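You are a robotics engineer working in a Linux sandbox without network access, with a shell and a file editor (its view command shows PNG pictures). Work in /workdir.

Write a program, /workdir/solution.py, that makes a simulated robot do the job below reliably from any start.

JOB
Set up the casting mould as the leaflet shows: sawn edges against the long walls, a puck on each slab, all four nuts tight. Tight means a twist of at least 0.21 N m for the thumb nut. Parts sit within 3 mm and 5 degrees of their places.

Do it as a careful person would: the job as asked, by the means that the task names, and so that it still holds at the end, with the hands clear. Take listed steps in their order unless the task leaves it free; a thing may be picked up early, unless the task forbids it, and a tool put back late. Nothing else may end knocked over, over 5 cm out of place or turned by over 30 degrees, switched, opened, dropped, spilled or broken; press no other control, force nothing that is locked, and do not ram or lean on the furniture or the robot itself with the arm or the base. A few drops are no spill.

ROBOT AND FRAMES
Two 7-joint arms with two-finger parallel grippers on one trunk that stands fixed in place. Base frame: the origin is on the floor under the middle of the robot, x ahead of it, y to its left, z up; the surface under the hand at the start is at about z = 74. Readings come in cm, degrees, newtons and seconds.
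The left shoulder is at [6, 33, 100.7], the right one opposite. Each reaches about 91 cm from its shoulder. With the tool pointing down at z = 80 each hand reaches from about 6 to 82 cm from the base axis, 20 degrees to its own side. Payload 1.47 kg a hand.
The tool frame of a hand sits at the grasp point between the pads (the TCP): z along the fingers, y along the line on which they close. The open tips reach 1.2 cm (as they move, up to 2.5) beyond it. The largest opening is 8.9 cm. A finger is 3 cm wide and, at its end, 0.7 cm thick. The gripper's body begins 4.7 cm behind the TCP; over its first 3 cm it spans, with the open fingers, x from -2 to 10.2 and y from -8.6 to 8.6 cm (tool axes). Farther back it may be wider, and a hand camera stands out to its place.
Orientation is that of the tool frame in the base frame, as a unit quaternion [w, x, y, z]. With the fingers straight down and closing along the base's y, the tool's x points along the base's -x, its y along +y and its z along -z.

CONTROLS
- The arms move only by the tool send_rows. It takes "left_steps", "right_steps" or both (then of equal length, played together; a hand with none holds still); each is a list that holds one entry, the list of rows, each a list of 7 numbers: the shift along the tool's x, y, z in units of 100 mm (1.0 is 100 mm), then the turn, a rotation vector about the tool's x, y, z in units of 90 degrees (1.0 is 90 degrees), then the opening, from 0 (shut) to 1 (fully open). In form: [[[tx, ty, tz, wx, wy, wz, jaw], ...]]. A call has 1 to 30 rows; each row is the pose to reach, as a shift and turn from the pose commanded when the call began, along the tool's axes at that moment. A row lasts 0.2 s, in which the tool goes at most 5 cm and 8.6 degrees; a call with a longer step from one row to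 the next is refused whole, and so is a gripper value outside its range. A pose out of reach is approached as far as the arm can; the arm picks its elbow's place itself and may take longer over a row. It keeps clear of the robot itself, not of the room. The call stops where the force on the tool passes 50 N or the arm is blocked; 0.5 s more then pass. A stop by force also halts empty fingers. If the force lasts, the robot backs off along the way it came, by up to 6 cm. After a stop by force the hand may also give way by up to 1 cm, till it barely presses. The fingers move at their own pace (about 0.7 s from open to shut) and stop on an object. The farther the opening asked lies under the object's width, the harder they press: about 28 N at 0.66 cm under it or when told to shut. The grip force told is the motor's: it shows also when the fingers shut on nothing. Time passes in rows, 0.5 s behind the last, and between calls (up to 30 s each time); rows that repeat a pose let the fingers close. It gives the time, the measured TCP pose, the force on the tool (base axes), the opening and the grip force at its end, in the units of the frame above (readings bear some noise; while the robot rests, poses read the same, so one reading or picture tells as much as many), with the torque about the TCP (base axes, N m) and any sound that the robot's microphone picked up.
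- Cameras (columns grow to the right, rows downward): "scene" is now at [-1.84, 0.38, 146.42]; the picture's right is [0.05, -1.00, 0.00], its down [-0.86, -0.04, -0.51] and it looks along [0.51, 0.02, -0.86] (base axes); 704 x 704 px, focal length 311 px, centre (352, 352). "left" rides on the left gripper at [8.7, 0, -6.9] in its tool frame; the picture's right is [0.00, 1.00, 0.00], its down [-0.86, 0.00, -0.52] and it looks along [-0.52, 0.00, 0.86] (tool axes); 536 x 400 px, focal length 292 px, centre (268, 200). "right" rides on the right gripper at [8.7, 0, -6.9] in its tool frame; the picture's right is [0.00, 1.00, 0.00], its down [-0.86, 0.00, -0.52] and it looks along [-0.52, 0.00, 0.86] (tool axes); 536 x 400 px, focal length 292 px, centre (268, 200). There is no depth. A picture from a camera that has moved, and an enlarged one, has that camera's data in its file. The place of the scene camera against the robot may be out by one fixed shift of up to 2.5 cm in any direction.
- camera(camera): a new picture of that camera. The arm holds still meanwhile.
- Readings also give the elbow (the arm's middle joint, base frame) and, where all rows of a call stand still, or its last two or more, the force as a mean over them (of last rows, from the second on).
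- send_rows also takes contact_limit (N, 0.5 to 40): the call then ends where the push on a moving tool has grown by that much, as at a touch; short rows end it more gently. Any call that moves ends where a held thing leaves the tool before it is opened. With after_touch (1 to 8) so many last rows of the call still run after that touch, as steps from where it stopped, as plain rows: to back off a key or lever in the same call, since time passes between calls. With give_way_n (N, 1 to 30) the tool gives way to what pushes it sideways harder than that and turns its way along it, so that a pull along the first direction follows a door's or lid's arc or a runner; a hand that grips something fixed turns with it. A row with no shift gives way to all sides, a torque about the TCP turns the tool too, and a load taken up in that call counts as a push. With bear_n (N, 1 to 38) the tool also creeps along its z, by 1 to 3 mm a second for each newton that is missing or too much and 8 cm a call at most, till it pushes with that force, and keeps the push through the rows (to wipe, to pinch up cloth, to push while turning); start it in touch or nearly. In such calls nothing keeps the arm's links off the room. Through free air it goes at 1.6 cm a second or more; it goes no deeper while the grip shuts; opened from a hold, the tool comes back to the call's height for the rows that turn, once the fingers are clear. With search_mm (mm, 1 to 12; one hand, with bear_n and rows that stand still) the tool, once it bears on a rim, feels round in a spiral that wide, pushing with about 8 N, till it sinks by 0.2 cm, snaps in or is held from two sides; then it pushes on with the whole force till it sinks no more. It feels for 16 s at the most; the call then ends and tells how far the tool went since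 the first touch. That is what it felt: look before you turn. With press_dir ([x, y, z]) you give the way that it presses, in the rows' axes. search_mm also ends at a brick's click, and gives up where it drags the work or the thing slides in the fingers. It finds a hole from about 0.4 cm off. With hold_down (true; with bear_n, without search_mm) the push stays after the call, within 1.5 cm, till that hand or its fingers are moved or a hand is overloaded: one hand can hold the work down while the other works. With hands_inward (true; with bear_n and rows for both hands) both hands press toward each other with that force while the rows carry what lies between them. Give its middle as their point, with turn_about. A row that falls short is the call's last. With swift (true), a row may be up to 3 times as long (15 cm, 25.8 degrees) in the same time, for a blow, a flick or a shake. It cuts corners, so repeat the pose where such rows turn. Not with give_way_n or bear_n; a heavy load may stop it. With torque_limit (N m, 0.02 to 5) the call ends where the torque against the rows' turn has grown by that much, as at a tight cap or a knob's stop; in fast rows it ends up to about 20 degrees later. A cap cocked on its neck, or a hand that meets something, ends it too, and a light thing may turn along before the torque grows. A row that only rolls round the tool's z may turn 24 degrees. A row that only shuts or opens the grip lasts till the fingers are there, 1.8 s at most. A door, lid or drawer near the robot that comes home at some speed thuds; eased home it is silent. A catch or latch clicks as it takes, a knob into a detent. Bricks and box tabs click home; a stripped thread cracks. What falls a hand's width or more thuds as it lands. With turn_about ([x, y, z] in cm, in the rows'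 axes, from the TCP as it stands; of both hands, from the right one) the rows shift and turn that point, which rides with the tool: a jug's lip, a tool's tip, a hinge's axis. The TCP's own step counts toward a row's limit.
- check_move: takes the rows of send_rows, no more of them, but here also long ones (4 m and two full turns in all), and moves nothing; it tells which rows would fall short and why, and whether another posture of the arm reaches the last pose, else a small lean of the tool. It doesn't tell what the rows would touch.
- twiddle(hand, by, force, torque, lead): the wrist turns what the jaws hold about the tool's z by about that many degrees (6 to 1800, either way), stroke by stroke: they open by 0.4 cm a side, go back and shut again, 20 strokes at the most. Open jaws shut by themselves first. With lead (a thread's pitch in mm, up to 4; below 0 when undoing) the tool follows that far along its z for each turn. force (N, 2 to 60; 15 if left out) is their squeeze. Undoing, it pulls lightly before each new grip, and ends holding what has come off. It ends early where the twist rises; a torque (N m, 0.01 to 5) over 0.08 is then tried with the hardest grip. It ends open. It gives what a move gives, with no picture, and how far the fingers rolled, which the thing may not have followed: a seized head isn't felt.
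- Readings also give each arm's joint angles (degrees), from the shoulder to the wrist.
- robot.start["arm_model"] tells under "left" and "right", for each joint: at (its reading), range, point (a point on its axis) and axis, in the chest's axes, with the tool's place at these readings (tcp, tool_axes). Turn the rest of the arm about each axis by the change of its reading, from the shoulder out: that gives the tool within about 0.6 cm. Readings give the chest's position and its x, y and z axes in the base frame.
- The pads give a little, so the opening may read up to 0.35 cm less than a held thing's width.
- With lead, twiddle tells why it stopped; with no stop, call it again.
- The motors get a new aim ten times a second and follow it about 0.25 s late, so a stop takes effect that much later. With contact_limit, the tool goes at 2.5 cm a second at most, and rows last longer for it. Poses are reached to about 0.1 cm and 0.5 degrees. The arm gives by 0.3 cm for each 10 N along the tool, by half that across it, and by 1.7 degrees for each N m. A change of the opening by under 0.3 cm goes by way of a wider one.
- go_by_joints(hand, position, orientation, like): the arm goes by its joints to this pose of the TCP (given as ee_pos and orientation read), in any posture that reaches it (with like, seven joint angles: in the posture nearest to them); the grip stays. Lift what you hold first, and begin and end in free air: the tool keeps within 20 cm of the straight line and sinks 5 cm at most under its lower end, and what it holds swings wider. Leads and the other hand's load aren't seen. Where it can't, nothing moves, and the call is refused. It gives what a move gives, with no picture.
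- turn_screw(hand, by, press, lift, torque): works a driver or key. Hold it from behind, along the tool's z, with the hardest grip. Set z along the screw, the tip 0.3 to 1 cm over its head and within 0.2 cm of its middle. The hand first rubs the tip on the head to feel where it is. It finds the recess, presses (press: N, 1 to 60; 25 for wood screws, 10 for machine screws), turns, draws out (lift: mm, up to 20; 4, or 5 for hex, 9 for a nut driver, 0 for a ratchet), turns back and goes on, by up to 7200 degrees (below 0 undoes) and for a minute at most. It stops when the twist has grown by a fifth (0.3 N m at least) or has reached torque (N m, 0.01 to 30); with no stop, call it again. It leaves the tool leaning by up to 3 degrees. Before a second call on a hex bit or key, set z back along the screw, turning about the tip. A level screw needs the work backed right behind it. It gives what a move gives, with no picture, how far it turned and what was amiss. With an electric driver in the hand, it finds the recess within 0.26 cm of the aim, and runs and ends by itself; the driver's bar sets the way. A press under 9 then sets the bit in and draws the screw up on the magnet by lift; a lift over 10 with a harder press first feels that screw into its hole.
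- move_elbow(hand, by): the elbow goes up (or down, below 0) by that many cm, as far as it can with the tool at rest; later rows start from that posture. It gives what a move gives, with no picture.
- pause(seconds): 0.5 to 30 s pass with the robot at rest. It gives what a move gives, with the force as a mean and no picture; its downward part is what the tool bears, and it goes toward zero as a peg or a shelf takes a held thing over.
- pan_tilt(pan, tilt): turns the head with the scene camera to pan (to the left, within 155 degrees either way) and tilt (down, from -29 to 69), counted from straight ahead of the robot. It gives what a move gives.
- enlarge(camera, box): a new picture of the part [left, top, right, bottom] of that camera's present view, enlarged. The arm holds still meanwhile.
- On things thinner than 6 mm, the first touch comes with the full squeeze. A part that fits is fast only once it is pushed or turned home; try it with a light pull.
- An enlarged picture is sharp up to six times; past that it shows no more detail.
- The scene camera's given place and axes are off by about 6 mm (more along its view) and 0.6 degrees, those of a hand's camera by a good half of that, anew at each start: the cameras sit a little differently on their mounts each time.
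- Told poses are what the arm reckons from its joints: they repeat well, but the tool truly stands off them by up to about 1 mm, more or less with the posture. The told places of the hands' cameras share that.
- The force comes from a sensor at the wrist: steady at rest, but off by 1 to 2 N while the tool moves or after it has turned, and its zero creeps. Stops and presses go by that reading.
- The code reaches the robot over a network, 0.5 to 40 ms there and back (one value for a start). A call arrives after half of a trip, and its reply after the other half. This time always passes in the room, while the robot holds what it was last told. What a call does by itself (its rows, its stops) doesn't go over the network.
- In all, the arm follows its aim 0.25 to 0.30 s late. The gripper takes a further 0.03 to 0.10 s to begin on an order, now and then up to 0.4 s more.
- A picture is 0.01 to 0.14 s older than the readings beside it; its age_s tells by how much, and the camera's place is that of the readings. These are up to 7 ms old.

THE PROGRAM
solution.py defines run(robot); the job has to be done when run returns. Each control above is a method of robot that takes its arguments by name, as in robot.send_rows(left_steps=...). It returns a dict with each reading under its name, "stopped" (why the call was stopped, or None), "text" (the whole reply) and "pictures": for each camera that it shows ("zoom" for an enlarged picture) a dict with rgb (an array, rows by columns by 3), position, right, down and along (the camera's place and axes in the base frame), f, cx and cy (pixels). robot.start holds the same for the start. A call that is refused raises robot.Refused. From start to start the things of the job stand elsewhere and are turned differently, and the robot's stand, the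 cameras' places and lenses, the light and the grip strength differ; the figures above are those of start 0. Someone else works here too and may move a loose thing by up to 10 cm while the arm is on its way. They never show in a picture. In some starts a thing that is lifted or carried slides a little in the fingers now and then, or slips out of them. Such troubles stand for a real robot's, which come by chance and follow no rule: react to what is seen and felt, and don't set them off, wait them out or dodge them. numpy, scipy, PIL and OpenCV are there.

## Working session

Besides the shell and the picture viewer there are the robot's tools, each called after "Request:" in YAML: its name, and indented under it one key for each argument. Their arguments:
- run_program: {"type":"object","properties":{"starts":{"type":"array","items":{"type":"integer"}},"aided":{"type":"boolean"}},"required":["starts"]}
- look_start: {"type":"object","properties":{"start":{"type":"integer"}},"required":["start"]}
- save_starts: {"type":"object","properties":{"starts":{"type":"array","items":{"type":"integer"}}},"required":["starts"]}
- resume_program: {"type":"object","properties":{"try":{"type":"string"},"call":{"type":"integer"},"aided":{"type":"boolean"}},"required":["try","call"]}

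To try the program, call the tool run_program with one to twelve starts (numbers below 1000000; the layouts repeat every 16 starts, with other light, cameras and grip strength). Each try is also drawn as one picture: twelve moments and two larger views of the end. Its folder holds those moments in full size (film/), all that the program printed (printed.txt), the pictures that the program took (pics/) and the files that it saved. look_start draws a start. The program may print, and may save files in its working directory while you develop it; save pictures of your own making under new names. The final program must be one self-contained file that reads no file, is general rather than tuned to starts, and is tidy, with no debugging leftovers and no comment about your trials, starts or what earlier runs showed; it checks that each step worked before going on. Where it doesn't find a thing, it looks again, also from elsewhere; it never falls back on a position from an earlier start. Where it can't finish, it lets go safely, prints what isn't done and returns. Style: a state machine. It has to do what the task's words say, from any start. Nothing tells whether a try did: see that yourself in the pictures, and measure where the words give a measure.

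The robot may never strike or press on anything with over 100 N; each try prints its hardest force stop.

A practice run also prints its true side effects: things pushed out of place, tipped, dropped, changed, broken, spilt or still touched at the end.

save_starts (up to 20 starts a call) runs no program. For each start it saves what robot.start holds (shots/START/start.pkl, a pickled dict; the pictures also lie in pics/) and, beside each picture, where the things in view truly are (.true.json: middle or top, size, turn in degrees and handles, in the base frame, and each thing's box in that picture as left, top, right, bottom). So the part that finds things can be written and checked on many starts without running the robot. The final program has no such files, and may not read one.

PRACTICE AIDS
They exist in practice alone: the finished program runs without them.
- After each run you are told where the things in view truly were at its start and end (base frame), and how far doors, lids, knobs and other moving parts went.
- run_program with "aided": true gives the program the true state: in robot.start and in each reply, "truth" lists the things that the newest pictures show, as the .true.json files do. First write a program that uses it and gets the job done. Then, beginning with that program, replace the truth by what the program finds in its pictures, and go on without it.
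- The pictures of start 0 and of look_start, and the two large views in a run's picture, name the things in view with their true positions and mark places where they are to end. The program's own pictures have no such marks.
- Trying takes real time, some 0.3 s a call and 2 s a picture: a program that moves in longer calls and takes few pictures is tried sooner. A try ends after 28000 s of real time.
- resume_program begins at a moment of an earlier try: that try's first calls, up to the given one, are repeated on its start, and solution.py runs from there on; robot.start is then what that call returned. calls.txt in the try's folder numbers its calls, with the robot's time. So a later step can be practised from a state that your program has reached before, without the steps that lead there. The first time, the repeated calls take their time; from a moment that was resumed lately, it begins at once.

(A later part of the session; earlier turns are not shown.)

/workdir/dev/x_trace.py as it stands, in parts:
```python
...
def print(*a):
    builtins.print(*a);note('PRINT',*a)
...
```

Request:
run_program:
  starts: [48,49,50,51,52,53,56,59,60,61]

```text
start 48: the program ran to its end; ended at 739 s after 363 calls; force stops 0; side effects: none; picture: runs/019_start48/film.png
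truly, at the start (base frame, cm): long mould wall middle [41.1, 44.8, 76.7], turned 142.0 degrees; long mould wall middle [45.5, 31.8, 77.1], turned -180.0 degrees; short mould wall middle [53.5, -38.8, 77.1], turned -90.0 degrees; short mould wall middle [58.9, -49.7, 76.6], turned 159.0 degrees; short mould wall middle [41.9, -49.3, 74.5], turned 99.0 degrees; red live-edge slab middle [38.0, -24.2, 76.3], turned 0.0 degrees; hold-down puck middle [29.1, -1.9, 76.2], turned -152.0 degrees; yellow live-edge slab middle [36.9, -34.3, 76.3], turned 6.0 degrees; hold-down puck middle [27.1, -6.6, 74.8], turned 43.0 degrees; yellow live-edge slab middle [53.0, -24.2, 76.3], turned 0.0 degrees; hold-down puck middle [27.7, -12.9, 74.8], turned -134.0 degrees; red live-edge slab middle [50.6, -32.7, 76.3], turned 12.0 degrees; hold-down puck middle [33.4, -14.6, 76.2], turned 94.0 degrees; clamp bar middle [42.9, 14.9, 76.0], turned -89.0 degrees; clamp bar middle [46.6, 20.0, 77.0], turned 92.0 degrees; thumb nut middle [39.3, 24.9, 76.5], turned 174.0 degrees
truly, at the end (base frame, cm): long mould wall middle [52.3, 52.9, 75.7], turned 141.0 degrees; long mould wall middle [44.8, 30.0, 80.3], turned 20.0 degrees; short mould wall middle [53.5, -38.8, 77.1], turned -90.0 degrees; short mould wall middle [58.9, -49.7, 76.6], turned 159.0 degrees; short mould wall middle [41.9, -49.3, 74.5], turned 99.0 degrees; red live-edge slab middle [38.0, -24.2, 76.3], turned 0.0 degrees; hold-down puck middle [29.1, -1.9, 76.2], turned -152.0 degrees; yellow live-edge slab middle [36.9, -34.3, 76.3], turned 6.0 degrees; hold-down puck middle [27.1, -6.6, 74.8], turned 43.0 degrees; yellow live-edge slab middle [53.0, -24.2, 76.3], turned 0.0 degrees; hold-down puck middle [27.7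, -12.9, 74.8], turned -134.0 degrees; red live-edge slab middle [50.6, -32.7, 76.3], turned 12.0 degrees; hold-down puck middle [33.4, -14.6, 76.2], turned 94.0 degrees; clamp bar middle [42.9, 14.9, 76.0], turned -89.0 degrees; clamp bar middle [46.6, 20.0, 77.0], turned 91.0 degrees; thumb nut middle [26.6, 14.5, 75.5], turned 80.0 degrees
Trouble: the mould is not where it was
Trouble: something is under the long wall
Trouble: the mould was not found
Trouble: a move fell short
Trouble: the long wall does not come up
Trouble: a move fell short
Trouble: the long wall does not come up
Not done: far long wall, near long wall, left short wall, middle short wall, right short wall, far left yellow slab, far right red slab, near left red slab, near right yellow slab, far left puck, far right puck, near left puck, near right puck, right clamp bar, left clamp bar, far left thumb nut, far right thumb nut, near left thumb nut, near right thumb nut

start 49: the program ran to its end; ended at 2273 s after 1188 calls; force stops 0; side effects: none; picture: runs/019_start49/film.png
truly, at the start (base frame, cm): long mould wall middle [70.5, 47.5, 77.1], turned 180.0 degrees; long mould wall middle [70.5, 41.8, 77.1], turned 180.0 degrees; short mould wall middle [78.5, -28.8, 77.1], turned -90.0 degrees; short mould wall middle [69.6, -40.3, 75.7], turned -98.0 degrees; short mould wall middle [58.1, -33.6, 77.1], turned 80.0 degrees; red live-edge slab middle [63.0, -14.2, 76.3], turned 0.0 degrees; hold-down puck middle [63.2, 11.5, 76.2], turned -86.0 degrees; yellow live-edge slab middle [56.3, -24.6, 76.3], turned 162.0 degrees; hold-down puck middle [55.3, 4.1, 76.2], turned -73.0 degrees; yellow live-edge slab middle [78.0, -14.2, 76.3], turned 0.0 degrees;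 hold-down puck middle [62.0, -1.1, 76.2], turned -7.0 degrees; red live-edge slab middle [78.0, -21.7, 76.3], turned 0.0 degrees; hold-down puck middle [62.2, -7.3, 76.2], turned -118.0 degrees; clamp bar middle [76.0, 35.5, 77.0], turned -90.0 degrees; clamp bar middle [71.0, 25.7, 76.5], turned -85.0 degrees; thumb nut middle [62.8, 36.6, 76.5], turned -68.0 degrees
truly, at the end (base frame, cm): long mould wall middle [83.1, 7.2, 78.8], turned 90.0 degrees; long mould wall middle [68.2, 7.1, 78.8], turned -90.0 degrees; short mould wall middle [75.6, 7.1, 78.8], turned -90.0 degrees; short mould wall middle [75.7, -5.3, 78.8], turned -90.0 degrees; short mould wall middle [75.5, 19.6, 78.8], turned -90.0 degrees; red live-edge slab middle [71.6, 13.4, 78.0], turned -90.0 degrees; yellow live-edge slab middle [79.7, 13.4, 78.0], turned 90.0 degrees; hold-down puck middle [79.8, 13.4, 79.7], turned 78.0 degrees; yellow live-edge slab middle [71.7, 0.9, 78.0], turned -90.0 degrees; hold-down puck middle [71.6, 13.3, 79.7], turned 113.0 degrees; red live-edge slab middle [79.7, 0.8, 78.0], turned 90.0 degrees; clamp bar middle [75.7, 1.0, 81.1], turned -90.0 degrees; clamp bar middle [75.5, 13.4, 81.1], turned 91.0 degrees; thumb nut middle [83.1, 0.9, 82.8], turned 20.0 degrees; thumb nut middle [68.3, 0.8, 82.8], turned 100.0 degrees; thumb nut middle [83.0, 13.4, 82.8], turned -127.0 degrees
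The mould is set up and all four nuts are tight.

start 50: the program ran to its end; ended at 2962 s after 1486 calls; force stops 0; side effects: none; picture: runs/019_start50/film.png
truly, at the start (base frame, cm): long mould wall middle [60.9, 52.6, 76.7], turned -16.0 degrees; long mould wall middle [65.5, 41.8, 77.1], turned -180.0 degrees; short mould wall middle [73.5, -28.8, 77.1], turned -90.0 degrees; short mould wall middle [73.6, -38.3, 74.5], turned -88.0 degrees; short mould wall middle [56.2, -35.5, 77.1], turned -101.0 degrees; red live-edge slab middle [58.0, -14.2, 76.3], turned 0.0 degrees; hold-down puck middle [47.8, 8.7, 74.8], turned -52.0 degrees; yellow live-edge slab middle [58.0, -21.7, 76.3], turned 0.0 degrees; hold-down puck middle [57.6, 0.9, 76.2], turned -127.0 degrees; yellow live-edge slab middle [73.0, -14.2, 76.3], turned 0.0 degrees; hold-down puck middle [47.8, -2.4, 75.3], turned 11.0 degrees; red live-edge slab middle [73.0, -21.7, 76.3], turned 0.0 degrees; hold-down puck middle [50.8, -6.5, 76.2], turned 178.0 degrees; clamp bar middle [71.0, 35.5, 77.0], turned -90.0 degrees; clamp bar middle [71.0, 29.5, 77.0], turned -90.0 degrees; thumb nut middle [46.9, 32.6, 75.1], turned -80.0 degrees
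truly, at the end (base frame, cm): long mould wall middle [63.2, 7.3, 78.8], turned -90.0 degrees; long mould wall middle [78.1, 7.3, 78.8], turned 90.0 degrees; short mould wall middle [70.6, 19.8, 78.8], turned -90.0 degrees; short mould wall middle [70.6, -5.2, 78.8], turned -90.0 degrees; short mould wall middle [70.6, 7.3, 78.8], turned 90.0 degrees; red live-edge slab middle [66.6, 13.7, 78.0], turned -90.0 degrees; hold-down puck middle [66.9, 1.1, 79.7], turned -52.0 degrees; yellow live-edge slab middle [74.7, 13.6, 78.0], turned 90.0 degrees; yellow live-edge slab middle [66.9, 1.2, 78.0], turned -90.0 degrees; hold-down puck middle [66.7, 13.5, 79.7], turned -171.0 degrees; red live-edge slab middle [74.7, 1.1, 78.0], turned 90.0 degrees; hold-down puck middle [74.8, 13.5, 79.7], turned -34.0 degrees; clamp bar middle [70.6, 13.5, 81.1], turned -90.0 degrees; clamp bar middle [70.7, 1.0, 81.1], turned -90.0 degrees; thumb nut middle [63.3, 13.5, 82.8], turned -48.0 degrees; thumb nut middle [78.1, 13.5, 82.8], turned 28.0 degrees
Trouble: stopped in row 11 (right hand): the held thing left the tool; the commanded pose is now the measured one
Trouble: stopped in row 8 (left hand): the held thing left the tool; the commanded pose is now the measured one
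Trouble: stopped in row 14 (right hand): the held thing left the tool; the commanded pose is now the measured one
Trouble: no hand can push the near right yellow slab home
Trouble: no hand can push the near right yellow slab home
Trouble: no hand can push the near right yellow slab home
Trouble: no hand can push the near right yellow slab home

start 51: the program ran to its end; ended at 2191 s after 1169 calls; force stops 0; side effects: none; picture: runs/019_start51/film.png
truly, at the start (base frame, cm): long mould wall middle [70.2, 55.4, 75.7], turned 5.0 degrees; long mould wall middle [66.2, 44.6, 77.1], turned 11.0 degrees; short mould wall middle [78.5, -28.8, 77.1], turned -90.0 degrees; short mould wall middle [75.6, -40.9, 75.7], turned -111.0 degrees; short mould wall middle [58.7, -36.0, 77.1], turned -91.0 degrees; red live-edge slab middle [63.0, -14.2, 76.3], turned 0.0 degrees; hold-down puck middle [54.4, 12.3, 76.2], turned -150.0 degrees; yellow live-edge slab middle [59.1, -23.7, 76.3], turned 176.0 degrees; hold-down puck middle [60.8, 8.1, 76.2], turned 47.0 degrees; yellow live-edge slab middle [81.9, -12.9, 76.3], turned -167.0 degrees; hold-down puck middle [58.2, 3.0, 76.2], turned -162.0 degrees; red live-edge slab middle [78.0, -21.7, 76.3], turned 0.0 degrees; hold-down puck middle [51.7, -4.5, 75.2], turned 77.0 degrees; clamp bar middle [76.0, 35.5, 77.0], turned -90.0 degrees; clamp bar middle [76.0, 29.5, 77.0], turned -90.0 degrees; thumb nut middle [62.8, 36.5, 76.5], turned 97.0 degrees
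truly, at the end (base frame, cm): long mould wall middle [68.5, 7.1, 78.8], turned -89.0 degrees; long mould wall middle [83.4, 7.2, 78.8], turned 91.0 degrees; short mould wall middle [76.0, -5.4, 78.8], turned -90.0 degrees; short mould wall middle [75.8, 7.1, 78.8], turned -89.0 degrees; short mould wall middle [75.8, 19.6, 78.8], turned 91.0 degrees; red live-edge slab middle [71.8, 13.3, 78.0], turned -89.0 degrees; hold-down puck middle [80.0, 13.4, 79.7], turned 1.0 degrees; yellow live-edge slab middle [79.9, 13.4, 78.0], turned 91.0 degrees; hold-down puck middle [71.8, 13.3, 79.7], turned 168.0 degrees; yellow live-edge slab middle [72.0, 0.9, 78.0], turned -89.0 degrees; red live-edge slab middle [80.0, 0.9, 78.0], turned 91.0 degrees; clamp bar middle [75.8, 13.4, 81.1], turned -89.0 degrees; clamp bar middle [76.1, 1.0, 81.1], turned -89.0 degrees; thumb nut middle [68.5, 13.3, 82.8], turned 143.0 degrees; thumb nut middle [68.6, 0.8, 82.8], turned -40.0 degrees; thumb nut middle [83.3, 13.5, 82.8], turned 135.0 degrees
The mould is set up and all four nuts are tight.

start 52: the program ran to its end; ended at 2140 s after 1143 calls; force stops 0; side effects: none; picture: runs/019_start52/film.png
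truly, at the start (base frame, cm): long mould wall middle [61.7, 52.4, 76.8], turned -21.0 degrees; long mould wall middle [65.5, 41.8, 77.1], turned 180.0 degrees; short mould wall middle [67.4, -36.2, 77.1], turned 174.0 degrees; short mould wall middle [78.1, -41.8, 75.7], turned -129.0 degrees; short mould wall middle [56.0, -37.1, 77.0], turned 27.0 degrees; red live-edge slab middle [58.0, -14.2, 76.3], turned 0.0 degrees; hold-down puck middle [55.5, 6.1, 76.2], turned -8.0 degrees; yellow live-edge slab middle [56.6, -20.4, 76.3], turned 178.0 degrees; hold-down puck middle [55.4, 1.6, 76.2], turned -152.0 degrees; yellow live-edge slab middle [73.0, -14.2, 76.3], turned 0.0 degrees; hold-down puck middle [50.6, -1.3, 76.2], turned 42.0 degrees; red live-edge slab middle [78.9, -27.8, 76.3], turned -83.0 degrees; hold-down puck middle [55.5, -6.9, 76.2], turned -56.0 degrees; clamp bar middle [71.0, 35.5, 77.0], turned -90.0 degrees; clamp bar middle [69.5, 25.4, 76.5], turned -85.0 degrees; thumb nut middle [52.1, 31.8, 76.5], turned -60.0 degrees
truly, at the end (base frame, cm): long mould wall middle [78.3, 6.6, 78.8], turned 90.0 degrees; long mould wall middle [63.4, 6.9, 78.8], turned -91.0 degrees; short mould wall middle [70.8, 19.3, 78.8], turned 89.0 degrees; short mould wall middle [70.6, -5.7, 78.8], turned -91.0 degrees; short mould wall middle [70.8, 6.7, 78.8], turned -91.0 degrees; red live-edge slab middle [74.8, 0.4, 78.0], turned 90.0 degrees; yellow live-edge slab middle [74.9, 12.9, 78.0], turned 89.0 degrees; hold-down puck middle [66.8, 13.0, 79.7], turned -93.0 degrees; yellow live-edge slab middle [66.7, 0.5, 78.0], turned -90.0 degrees; hold-down puck middle [75.0, 13.0, 79.7], turned -153.0 degrees; red live-edge slab middle [66.8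, 13.0, 78.0], turned -91.0 degrees; clamp bar middle [70.7, 0.6, 81.1], turned -90.0 degrees; clamp bar middle [70.8, 13.0, 81.1], turned 89.0 degrees; thumb nut middle [63.5, 13.1, 82.8], turned -46.0 degrees; thumb nut middle [63.4, 0.6, 82.8], turned -67.0 degrees; thumb nut middle [78.2, 0.4, 82.8], turned 36.0 degrees
The mould is set up and all four nuts are tight.

start 53: the program ran to its end; ended at 2176 s after 1164 calls; force stops 0; side effects: none; picture: runs/019_start53/film.png
truly, at the start (base frame, cm): long mould wall middle [67.6, 45.1, 75.2], turned -175.0 degrees; long mould wall middle [67.5, 33.0, 77.1], turned 2.0 degrees; short mould wall middle [73.5, -38.8, 77.1], turned -90.0 degrees; short mould wall middle [60.3, -49.5, 75.4], turned 90.0 degrees; short mould wall middle [52.8, -44.7, 77.1], turned -164.0 degrees; red live-edge slab middle [58.0, -24.2, 76.3], turned 0.0 degrees; hold-down puck middle [58.3, 1.3, 76.2], turned -59.0 degrees; yellow live-edge slab middle [58.0, -31.7, 76.3], turned 0.0 degrees; hold-down puck middle [52.4, -1.0, 76.2], turned -146.0 degrees; yellow live-edge slab middle [73.0, -24.2, 76.3], turned 0.0 degrees; hold-down puck middle [51.9, -9.4, 76.2], turned -90.0 degrees; red live-edge slab middle [76.5, -32.4, 76.3], turned -8.0 degrees; hold-down puck middle [47.0, -19.1, 74.8], turned -28.0 degrees; clamp bar middle [71.0, 25.5, 77.0], turned -90.0 degrees; clamp bar middle [71.0, 19.5, 77.0], turned -90.0 degrees; thumb nut middle [47.1, 29.7, 75.1], turned 110.0 degrees
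truly, at the end (base frame, cm): long mould wall middle [63.6, -3.1, 78.8], turned 90.0 degrees; long mould wall middle [78.5, -3.2, 78.8], turned 90.0 degrees; short mould wall middle [71.0, -3.1, 78.8], turned -90.0 degrees; short mould wall middle [71.0, -15.7, 78.8], turned 90.0 degrees; short mould wall middle [71.0, 9.4, 78.8], turned -90.0 degrees; red live-edge slab middle [67.0, 3.2, 78.0], turned -90.0 degrees; hold-down puck middle [66.9, -9.3, 79.7], turned 121.0 degrees; yellow live-edge slab middle [66.9, -9.3, 78.0], turned -90.0 degrees; hold-down puck middle [75.2, 3.1, 79.7], turned 19.0 degrees; yellow live-edge slab middle [75.1, 3.2, 78.0], turned 89.0 degrees; hold-down puck middle [75.1, -9.4, 79.7], turned 120.0 degrees; red live-edge slab middle [75.0, -9.3, 78.0], turned 90.0 degrees; hold-down puck middle [67.0, 3.1, 79.7], turned -29.0 degrees; clamp bar middle [71.0, 3.1, 81.1], turned -90.0 degrees; clamp bar middle [71.0, -9.4, 81.1], turned -90.0 degrees; thumb nut middle [63.7, 3.2, 82.8], turned 108.0 degrees
The mould is set up and all four nuts are tight.

start 56: the program ran to its end; ended at 922 s after 514 calls; force stops 0; side effects: none; picture: runs/019_start56/film.png
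truly, at the start (base frame, cm): long mould wall middle [70.5, 47.5, 77.1], turned 180.0 degrees; long mould wall middle [70.5, 41.8, 77.1], turned 180.0 degrees; short mould wall middle [78.5, -28.8, 77.1], turned -90.0 degrees; short mould wall middle [79.1, -35.4, 77.1], turned 89.0 degrees; short mould wall middle [57.7, -40.0, 74.5], turned -108.0 degrees; red live-edge slab middle [63.0, -14.2, 76.3], turned 0.0 degrees; hold-down puck middle [55.0, 10.1, 76.2], turned -17.0 degrees; yellow live-edge slab middle [60.3, -24.6, 76.3], turned -162.0 degrees; hold-down puck middle [56.0, 3.0, 76.2], turned -75.0 degrees; yellow live-edge slab middle [78.0, -14.2, 76.3], turned 0.0 degrees; hold-down puck middle [60.7, -3.2, 76.2], turned -102.0 degrees; red live-edge slab middle [78.0, -21.7, 76.3], turned 0.0 degrees; hold-down puck middle [54.2, -10.9, 76.2], turned -7.0 degrees; clamp bar middle [76.0, 35.5, 77.0], turned -90.0 degrees; clamp bar middle [76.0, 29.5, 77.0], turned -90.0 degrees; thumb nut middle [62.2, 31.6, 76.5], turned 156.0 degrees
truly, at the end (base frame, cm): long mould wall middle [83.3, 6.9, 78.8], turned 90.0 degrees; long mould wall middle [74.7, 48.0, 77.1], turned -179.0 degrees; short mould wall middle [78.5, -28.8, 77.1], turned -90.0 degrees; short mould wall middle [79.1, -35.4, 77.1], turned 89.0 degrees; short mould wall middle [57.7, -40.0, 74.5], turned -108.0 degrees; red live-edge slab middle [63.0, -14.2, 76.3], turned 0.0 degrees; hold-down puck middle [55.0, 10.1, 76.2], turned -17.0 degrees; yellow live-edge slab middle [60.3, -24.6, 76.3], turned -162.0 degrees; hold-down puck middle [56.0, 3.0, 76.2], turned -75.0 degrees; yellow live-edge slab middle [78.0, -14.2, 76.3], turned 0.0 degrees; hold-down puck middle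 [60.7, -3.2, 76.2], turned -102.0 degrees; red live-edge slab middle [78.0, -21.7, 76.3], turned 0.0 degrees; hold-down puck middle [54.2, -10.9, 76.2], turned -7.0 degrees; clamp bar middle [76.0, 35.5, 77.0], turned -90.0 degrees; clamp bar middle [76.0, 29.5, 77.0], turned -90.0 degrees; thumb nut middle [62.2, 31.6, 76.5], turned 156.0 degrees
Trouble: stopped in row 9 (left hand): the held thing left the tool; the commanded pose is now the measured one
Trouble: no free way for the left hand
Trouble: no free way for the left hand
Trouble: no free way for the left hand
Trouble: no free way for the left hand
Trouble: no free way for the left hand
Not done: near long wall, left short wall, middle short wall, right short wall, far left yellow slab, far right red slab, near left red slab, near right yellow slab, far left puck, far right puck, near left puck, near right puck, right clamp bar, left clamp bar, far left thumb nut, far right thumb nut, near left thumb nut, near right thumb nut

start 59: the program ran to its end; ended at 2439 s after 1292 calls; force stops 0; side effects: none; picture: runs/019_start59/film.png
truly, at the start (base frame, cm): long mould wall middle [67.9, 45.3, 77.1], turned 13.0 degrees; long mould wall middle [65.5, 36.8, 77.1], turned 180.0 degrees; short mould wall middle [73.5, -33.8, 77.1], turned -90.0 degrees; short mould wall middle [83.2, -37.5, 75.7], turned -5.0 degrees; short mould wall middle [56.6, -45.5, 74.5], turned 96.0 degrees; red live-edge slab middle [54.6, -17.6, 76.3], turned -175.0 degrees; hold-down puck middle [52.7, 9.4, 76.2], turned 72.0 degrees; yellow live-edge slab middle [58.3, -29.4, 76.3], turned 18.0 degrees; hold-down puck middle [49.6, 1.8, 76.2], turned -95.0 degrees; yellow live-edge slab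 middle [73.0, -19.2, 76.3], turned 0.0 degrees; hold-down puck middle [49.8, -4.7, 76.2], turned 69.0 degrees; red live-edge slab middle [73.0, -26.7, 76.3], turned 0.0 degrees; hold-down puck middle [54.0, -12.5, 76.2], turned -90.0 degrees; clamp bar middle [71.0, 30.5, 77.0], turned -90.0 degrees; clamp bar middle [71.0, 24.5, 77.0], turned -90.0 degrees; thumb nut middle [49.2, 28.3, 76.5], turned 107.0 degrees
truly, at the end (base frame, cm): long mould wall middle [63.5, 1.9, 78.8], turned -90.0 degrees; long mould wall middle [78.5, 1.9, 78.8], turned 90.0 degrees; short mould wall middle [70.9, 14.4, 78.8], turned -90.0 degrees; short mould wall middle [70.9, -10.6, 78.8], turned -90.0 degrees; short mould wall middle [71.0, 2.0, 78.8], turned 90.0 degrees; red live-edge slab middle [67.0, 8.2, 78.0], turned -90.0 degrees; yellow live-edge slab middle [66.9, -4.3, 78.0], turned -90.0 degrees; hold-down puck middle [75.2, 8.0, 79.7], turned 70.0 degrees; yellow live-edge slab middle [75.1, 8.2, 78.0], turned 90.0 degrees; red live-edge slab middle [75.0, -4.3, 78.0], turned 90.0 degrees; hold-down puck middle [66.9, 8.1, 79.7], turned 8.0 degrees; clamp bar middle [71.0, 8.1, 81.1], turned -91.0 degrees; clamp bar middle [70.9, -4.3, 81.1], turned -90.0 degrees; thumb nut middle [78.4, 8.1, 82.8], turned -113.0 degrees; thumb nut middle [63.6, 8.2, 82.8], turned -58.0 degrees; thumb nut middle [63.6, -4.3, 82.8], turned -111.0 degrees
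Trouble: stopped in row 8 (left hand): the held thing left the tool; the commanded pose is now the measured one
Trouble: stopped in row 16 (left hand): the held thing left the tool; the commanded pose is now the measured one
Trouble: stopped in row 8 (left hand): the held thing left the tool; the commanded pose is now the measured one
The mould is set up and all four nuts are tight.

start 60: the program ran to its end; ended at 2066 s after 1050 calls; force stops 0; side effects: none; picture: runs/019_start60/film.png
truly, at the start (base frame, cm): long mould wall middle [66.5, 35.0, 77.1], turned -14.0 degrees; long mould wall middle [60.5, 26.8, 77.1], turned -180.0 degrees; short mould wall middle [68.5, -43.8, 77.1], turned -90.0 degrees; short mould wall middle [63.4, -53.2, 76.8], turned -168.0 degrees; short mould wall middle [53.9, -53.8, 76.7], turned 29.0 degrees; red live-edge slab middle [53.0, -29.2, 76.3], turned 0.0 degrees; hold-down puck middle [42.6, -1.5, 74.8], turned 8.0 degrees; yellow live-edge slab middle [53.0, -36.7, 76.3], turned 0.0 degrees; hold-down puck middle [49.2, -7.1, 76.2], turned -130.0 degrees; yellow live-edge slab middle [68.0, -29.2, 76.3], turned 0.0 degrees; hold-down puck middle [52.3, -15.5, 76.2], turned -92.0 degrees; red live-edge slab middle [75.4, -37.2, 76.3], turned -168.0 degrees; hold-down puck middle [41.7, -28.7, 75.2], turned 107.0 degrees; clamp bar middle [66.0, 20.5, 77.0], turned -90.0 degrees; clamp bar middle [66.0, 14.5, 77.0], turned -90.0 degrees; thumb nut middle [51.6, 17.9, 76.5], turned 89.0 degrees
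truly, at the end (base frame, cm): long mould wall middle [58.3, -8.0, 78.8], turned -90.0 degrees; long mould wall middle [73.2, -8.0, 78.8], turned 90.0 degrees; short mould wall middle [65.6, -20.5, 78.8], turned -90.0 degrees; short mould wall middle [65.7, 4.5, 78.8], turned 90.0 degrees; short mould wall middle [65.6, -8.0, 78.8], turned -90.0 degrees; red live-edge slab middle [61.7, -1.6, 78.0], turned -90.0 degrees; hold-down puck middle [61.7, -1.8, 79.7], turned 8.0 degrees; yellow live-edge slab middle [61.7, -14.2, 78.0], turned -90.0 degrees; hold-down puck middle [69.9, -1.7, 79.7], turned 35.0 degrees; yellow live-edge slab middle [69.8, -1.8, 78.0], turned 90.0 degrees; red live-edge slab middle [69.8, -14.3, 78.0], turned 90.0 degrees; clamp bar middle [65.8, -1.7, 81.1], turned -90.0 degrees; clamp bar middle [65.8, -14.2, 81.1], turned -90.0 degrees; thumb nut middle [73.2, -1.7, 82.8], turned -120.0 degrees; thumb nut middle [73.1, -14.2, 82.8], turned -153.0 degrees; thumb nut middle [58.3, -14.2, 82.8], turned -89.0 degrees
The mould is set up and all four nuts are tight.

start 61: the program ran to its end; ended at 1842 s after 915 calls; force stops 0; side effects: none; picture: runs/019_start61/film.png
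truly, at the start (base frame, cm): long mould wall middle [60.5, 52.5, 77.1], turned -180.0 degrees; long mould wall middle [60.5, 46.8, 77.1], turned -180.0 degrees; short mould wall middle [68.5, -23.8, 77.1], turned -90.0 degrees; short mould wall middle [60.9, -35.7, 76.4], turned -47.0 degrees; short mould wall middle [52.5, -26.0, 77.1], turned -90.0 degrees; red live-edge slab middle [53.0, -9.2, 76.3], turned 0.0 degrees; hold-down puck middle [44.4, 13.6, 76.2], turned 104.0 degrees; yellow live-edge slab middle [53.0, -16.7, 76.3], turned 0.0 degrees; hold-down puck middle [44.2, 7.4, 76.2], turned -129.0 degrees; yellow live-edge slab middle [71.7, -8.5, 76.3], turned 18.0 degrees; hold-down puck middle [53.9, 3.5, 76.2], turned -90.0 degrees; red live-edge slab middle [68.0, -16.7, 76.3], turned 0.0 degrees; hold-down puck middle [41.3, -6.6, 75.2], turned 100.0 degrees; clamp bar middle [66.0, 40.5, 77.0], turned -90.0 degrees; clamp bar middle [66.0, 34.5, 77.0], turned -90.0 degrees; thumb nut middle [42.6, 36.7, 75.3], turned 8.0 degrees
truly, at the end (base frame, cm): long mould wall middle [73.3, 12.1, 78.8], turned 90.0 degrees; long mould wall middle [58.4, 12.2, 78.8], turned -90.0 degrees; short mould wall middle [65.9, -0.4, 78.8], turned -90.0 degrees; short mould wall middle [65.9, 12.1, 78.8], turned 90.0 degrees; short mould wall middle [65.9, 24.6, 78.8], turned -90.0 degrees; red live-edge slab middle [69.9, 5.9, 78.0], turned 90.0 degrees; hold-down puck middle [61.8, 18.4, 79.7], turned 120.0 degrees; yellow live-edge slab middle [69.9, 18.4, 78.0], turned 90.0 degrees; yellow live-edge slab middle [61.8, 5.8, 78.0], turned -90.0 degrees; hold-down puck middle [70.1, 18.4, 79.7], turned -91.0 degrees; red live-edge slab middle [61.8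, 18.4, 78.0], turned -90.0 degrees; clamp bar middle [66.0, 5.9, 81.1], turned -90.0 degrees; clamp bar middle [66.0, 18.4, 81.1], turned -90.0 degrees; thumb nut middle [58.5, 5.9, 82.8], turned 102.0 degrees; thumb nut middle [73.3, 18.4, 82.8], turned 5.0 degrees; thumb nut middle [73.3, 5.9, 82.8], turned 170.0 degrees
The mould is set up and all four nuts are tight.
```

```bash
cd /workdir; dev/sm 019_start48; dev/sm 019_start56 | head -8; dev/sm 019_start50 | tail -n +7 | cut -c1-200
```

```text
== 019_start48 [surv#7] m95w
#53 90s flwall l:0/0>-90/0 s0 $0.2 87 94 m93 94 m01(0.7)v21
  !!#74 the mould is not where it was [put_#74] 91
  !!#84 something is under the long wall [surv#91] m13wv23 m16w(0.5)v23 m13wv23
  !!#135 the mould was not found [put_#135] [surv#135] m09wv38 m91w
#243 468s flwall l:0/16>-160/15 s0 $0.6 83 87 [down]
  !!#256 a move fell short [put_#256]
  !!#258 the long wall does not come up [surv#265] m93w
#345 696s flwall l:20/9>20/0 s0 $0.3 76(0.3) 88 [down]
  !!#357 a move fell short [put_#357]
  !!#359 the long wall does not come up
  !!#363  far long wall, near long wall, left short wall, middle short wal
== 019_start56 [surv#7] m95w
#55 84s flwall l:-0/15>-90/15 s0 $1.0 97 92 [down] 93 97 [ands] m83w 87w m69wv24 90
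#131 210s nlwall l:-0/0>90/0 s0 $0.4 95 93
  !!#144 stopped in row 9 (left hand): the held thing left the tool; the c [put_#144] [surv#149] m84w 98w
#196 319s nlwall l:1/0>90/0 s0 $0.8 97 [seek#205]
#216 366s nlwall l:1/0>90/0 s3 $1.4 98 92
  !!#225 no free way for the left hand [put_#225] 92 [surv#239] m88w 97w
#286 477s nlwall l:1/0>90/0 s3 $1.8 96 93
  !!#250 stopped in row 11 (right hand): the held thing left the tool; the [put_#250] [surv#255] m90w 93w 93w 96w 95w
#300 540s rswall r:4/28>A37/90 s-5 $3.9 l:A-115/28>-0/28 s-1 $0.4 96 95 [over] 97w 97 m95 94w m92 96
#336 640s flyslab l:0/28>95/30 s-0 $3.2 85 94 m90 74 74 m91 76 [push#359] m91 92
#368 702s frrslab r:-0/28>93/28 s-0 $1.9 88 83 m86 91 m87 76 [push#390] m86 64v78
#399 763s nlrslab l:-0/15>-90/15 s0 $1.3 89 95 m91 94 m86 84 [push#421] m76 82
#430 821s nryslab l:0/50>-90/50 s-1 $3.1 89 84 m82 89 92w m90 76 [push#453] m84 68v89
#465 887s flpuck l:-150/30>-0/30 s-1 $1.4 90 m91 88 m77 94
#482 919s frpuck r:-60/30>0/30 s-1 $1.3 94 m83 73 m70 94
#500 952s nlpuck l:178/31>-0/15 s-0 $0.9 78 m84 85 m87 94
#519 991s nrpuck r:0/30>0/30 s-1 $1.5 74 m80 79 m74 94
#537 1024s rcbar l:0/15>-0/15 s-0 $0.7 94 91 m87 89 m79 94
#559 1064s lcbar l:0/15>-0/15 s-0 $0.7 95 87 m82 91 m80 94
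#579 1098s fltnut l:-135/30>-0/30 s-1 $0.4 86
  !!#588 stopped in row 8 (left hand): the held thing left the tool; the c [put_#588] [surv#593] m75w 91w 92w 91w 94w 94w 72w 75w 71w 65wv111 87w 85w
#640 1201s fltnut l:-135/30>-0/30 s-1 $0.8 87 m88 90 [tigh#657] m78 95 m92 93 m93 90 m95 90 m95 91
#766 1471s frtnut r:120/38>60/38 s-1 $0.8 95
  !!#777 stopped in row 14 (right hand): the held thing left the tool; the [put_#777] [surv#783] m74w 90w 96w 96w 92w 93w 70w 75w 74w 53wv134 91w 68wv134 88w [drag#829]
#849 1651s frtnut r:-97/45>135/33 s-2 $6.3 70(0.4) [down] 81 88(0.6)
#869 1723s frtnut l:-135/30>0/30 s-1 $1.2 85 m86 85 [tigh#889] m74 94 m88 89 m87 87 m87 88 m89 85
#1051 2063s nltnut l:-1/0>30/0 s0 $0.2 88 m64v163 89 [tigh#1069] m70 90 m78 93 m78 91 m80 91
#1153 2284s nrtnut r:179/37>15/30 s-1 $0.9 87 m69v169 89 [tigh#1174] m76 93 m78 91 m78 93 m77 91 [revi#1247] m73w 90w 94w 95w 94w 93w 69wv174 76w 70w 58w(0.4)v174 63wv174 62wv174 89w 88w 88w 93w [push
  !!#1274 no hand can push the near right yellow slab home [put_#1274] [surv#1274] m76w 90w 94w 94w 91w 90w 70w 72w 72w 63wv181 69wv181 68wv181 91w 88w 92w 95w [push#1343]
  !!#1343 no hand can push the near right yellow slab home [put_#1343] [surv#1346] m78w 90w 93w 95w 92w 91w 70w 77w 70w 64wv202 67wv202 61wv202 87w 88w 89w 92w [push#1414]
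  !!#1414 no hand can push the near right yellow slab home [put_#1414] [surv#1417] m77w 90w 93w 95w 92w 90w 69wv223 75w 71w 64wv223 59wv223 62wv223 88w 89w 90w 92w [push#1486]
  !!#1486 no hand can push the near right yellow slab home
```

```bash
cd /workdir && export OMP_NUM_THREADS=1 OPENBLAS_NUM_THREADS=1; W=175 dev/tr 019_start48 61 74 | grep -v "STATE\|view"; grep -A17 "^#53 .* plate" runs/019_start48/trace.txt | head -3;  C=3 S=0.85 python3 dev/fits.py 019_start48 20,21,22; W=175 dev/tr 019_start50 453 464| grep -v "STATE\|view"
```

```text
#61 123s > l 3r L15 p [45.49 31.88 80.45] f [-0.2 0.2 -2.3] t [-0.03 -0.03 -0.01] gap 2.4 28.4
#62 129s > l 24r p [55.93 -2.92 87.21] f [-0.1 -0.1 -1.9] t [0.01 -0.01 -0.01] gap 2.4 27.9
#63 129s track base plate 1 v [20] 0.93 d [0.05 0 0. 0 0. -0.13]
#63 129s track long wall 1 v [20] 0.94 d [-0.04 0 -0.04 0.04 0.15 -0.01]
#64 131s > l 9r L5 p [58.41 -3. 86.5 ] f [0. 0.4 -1.8] t [-0.06 0.01 0 ] gap 2.4 28.1
#65 132s > l 4r p [58.44 -3.03 86.45] f [0.2 0.3 -1.9] t [-0.05 0.04 0 ] gap 2.4 28.1
#66 136s > l 16r L2.5 p [58.44 -2.94 85.32] f [0. 0 -2.] t [0. 0 0.01] gap 2.4 27.7
#67 138s > l 15r L6 p [58.46 -2.97 83.97] f [-0.5 -0.2 -2.2] t [0.02 -0.03 -0.02] gap 2.4 28.5 stopped in row 8 (left hand): the force on the tool changed by as much as was as
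#68 140s > l 11r L6 p [58.46 -2.97 83.77] f [0.4 0.1 -2.1] t [-0.02 0.06 -0.01] gap 2.4 27.5 stopped in row 4 (left hand): the force on the tool changed by as much as was aske
#69 141s > l 10r L6 p [58.46 -3.02 83.71] f [-0.5 -0.5 -1.7] t [0.06 -0.04 -0.03] gap 2.4 27.7 stopped in row 3 (left hand): the force on the tool changed by as much as was as
#70 142s > l 10r L6 p [58.46 -3. 83.67] f [0.2 0 -2.4] t [0.01 0.04 0.01] gap 2.4 28.1 stopped in row 3 (left hand): the force on the tool changed by as much as was asked; the
#71 145s > l 10r L6 p [58.44 -2.97 81.7 ] f [0.1 0.5 -2.1] t [-0.25 0.06 -0.02] gap 2.4 28.0 stopped in row 10 (left hand): the force on the tool changed by as much as was ask
#72 147s > l 10r L15 p [58.42 -3.01 86.72] f [-0.1 -0.3 -11.2] t [0.06 -0.66 0 ] gap 2.4 28.5
#73 150s > l 6r p [55.95 -2.97 87.22] f [-0.1 0 -11.2] t [-0.01 -0.65 -0.01] gap 2.4 27.8
#74 150s track base plate 1 v [21] 0.01 d [0.59 0.29 0 0 0 0.08]
#74 150s PRINT Trouble: the mould is not where it was
#53 90s   track base plate 1 v [2, 9, 10, 15, 16] 0.95 d [ 0.  0.  0.  0.  0. -0.]
#53 90s plate [50.98 -2.94 77.07  0.   -0.01  0.07] leaf [66.62 -2.62 74.    0.    0.   -3.16]
#53 90s     long wall 0.94 [45.5 31.9 77.1] yaw 0 tilt 180
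#453 863s track base plate 9 v [88] 0.90 d [0.05 0 0 0 0. -0.01]
#453 863s track yellow slab 1 v [88] 0.76 d [0.03 0.02 -0.01 0 0. 0.37]
#454 865s > r 4r p [66.03 -10.93 93.31] f [-0.2 -0.3 -0.9] t [0.13 -0.03 -0.02] gap 8.87 0.1
#455 867s > r go_by_joints {'hand': 'right'} p [34.95 -56.03 101.7 ] f [0.3 0 0.2] t [0.01 0.05 0 ] gap 8.87 0.1
#456 869s > r 6r p [35.02 -55.91 101.72] f [-0.4 0.2 0.3] t [-0.01 -0.06 -0.01] gap 8.87 0.0
#457 871s > l 2r p [68.9 7.12 84.63] f [-0.2 0.1 -0.1] t [-0.02 -0.02 0.02] gap 0.0 23.3
#458 874s > l 12r p [69.79 0.3 84.05] f [0. 0.1 -0.4] t [-0.01 -0.03 -0.01] gap 0.0 22.7
#459 876s > l 7r L4.0 p [69.86 0.28 81.98] f [0.2 -0.1 -0.1] t [0. 0.02 0 ] gap 0.0 23.1
#460 878s > l 9r L3 p [69.87 0.22 81.57] f [-0.3 0 0.7] t [0.05 0.01 0.01] gap 0.0 22.8 stopped in row 9 (left hand): the force on the tool changed by as much as was asked; th
#461 881s > l 14r {'bear_n': 4, 'press_dir': [-0.2508340321124878, -0.002953884578360988, 0.9680256003330125], 'contact_limit': 18} p [67.71 0.29 81.58] f [1.5 -0.6 3.7] t [0.
#462 883s > l 6r p [67.68 0.33 82.32] f [-0.3 -0.2 0.1] t [0.03 -0.05 0.01] gap 0.0 22.7
#463 886s > l 10r p [66.82 1.86 89.07] f [-0.4 0.1 -0.4] t [-0.02 -0.06 0.01] gap 0.0 22.8
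#464 887s > l 2r p [66.82 1.86 89.06] f [-0.2 0 0. ] t [0. -0.03 0 ] gap 8.87 0.1
```

View /workdir/m.png

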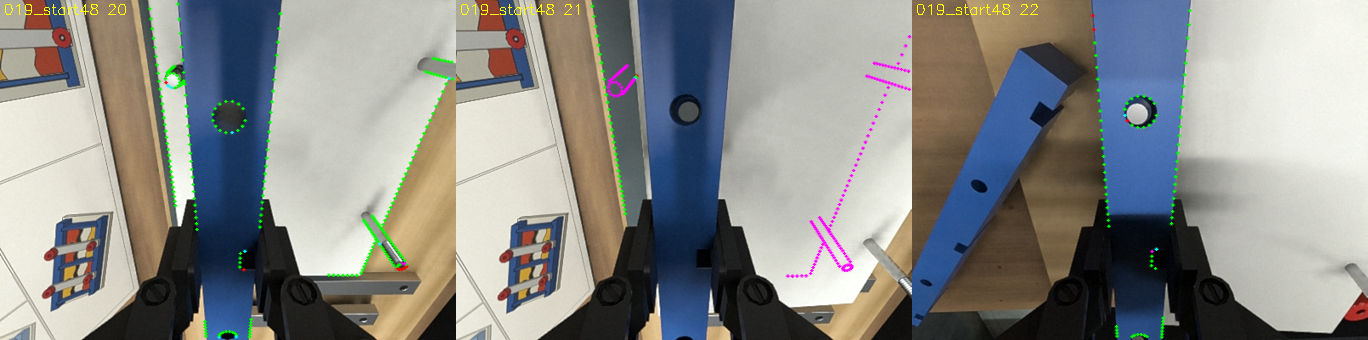

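```bash
cd /workdir && export OMP_NUM_THREADS=1 OPENBLAS_NUM_THREADS=1; ls runs/019_start49/film; C=2 S=1.3 python3 dev/fits.py 019_start50 88,89; python3 - <<'E'
import cv2,numpy as np
a=cv2.imread('/workdir/runs/019_start49/film.png');print(a.shape)
m=cv2.imread('/workdir/m.png');h=a.shape[0]
b=a[int(h*.58):];b=cv2.resize(b,(m.shape[1],int(b.shape[0]*m.shape[1]/b.shape[1])),interpolation=cv2.INTER_AREA)
cv2.imwrite('/workdir/m.png',np.vstack([m,b]))
E
for s in 49 50 51 52 53 59 60 61; do grep -A1 "press_dir" runs/019_start$s/trace.txt | grep -v "^--" | sed -E 's/.* f \[ *([-0-9.]*) .* t \[.*/\1/' | paste -s; done
```

```text
00_0s.png
01_54s.png
02_132s.png
03_206s.png
04_337s.png
05_528s.png
06_816s.png
07_1006s.png
08_1237s.png
09_1521s.png
10_1873s.png
11_2273s.png
(1000, 1280, 3)
-2.4	0.	-2.5	-0.1	1.1	-0.1	0.1	0.1
0.	-0.1	-2.4	0.2	-2.3	-0.1	1.9	0.	1.5	-0.3	-0.5	-0.1
-2.5	0.	-2.4	0.4	1.7	-0.2	1.6	0.2
-2.7	0.	-2.	0.1	1.6	0.	1.8	0.
-2.6	0.1	-2.4	0.1	1.4	0.4	1.7	-0.3
-2.6	-0.3	-2.6	0.7	1.7	-0.5	1.2	0.1
-1.4	-0.1	-1.1	0.	2.	0.	1.4	0.	-0.7	0.
-2.3	0.1	-2.6	-0.1	1.8	0.3	1.2	0.
```

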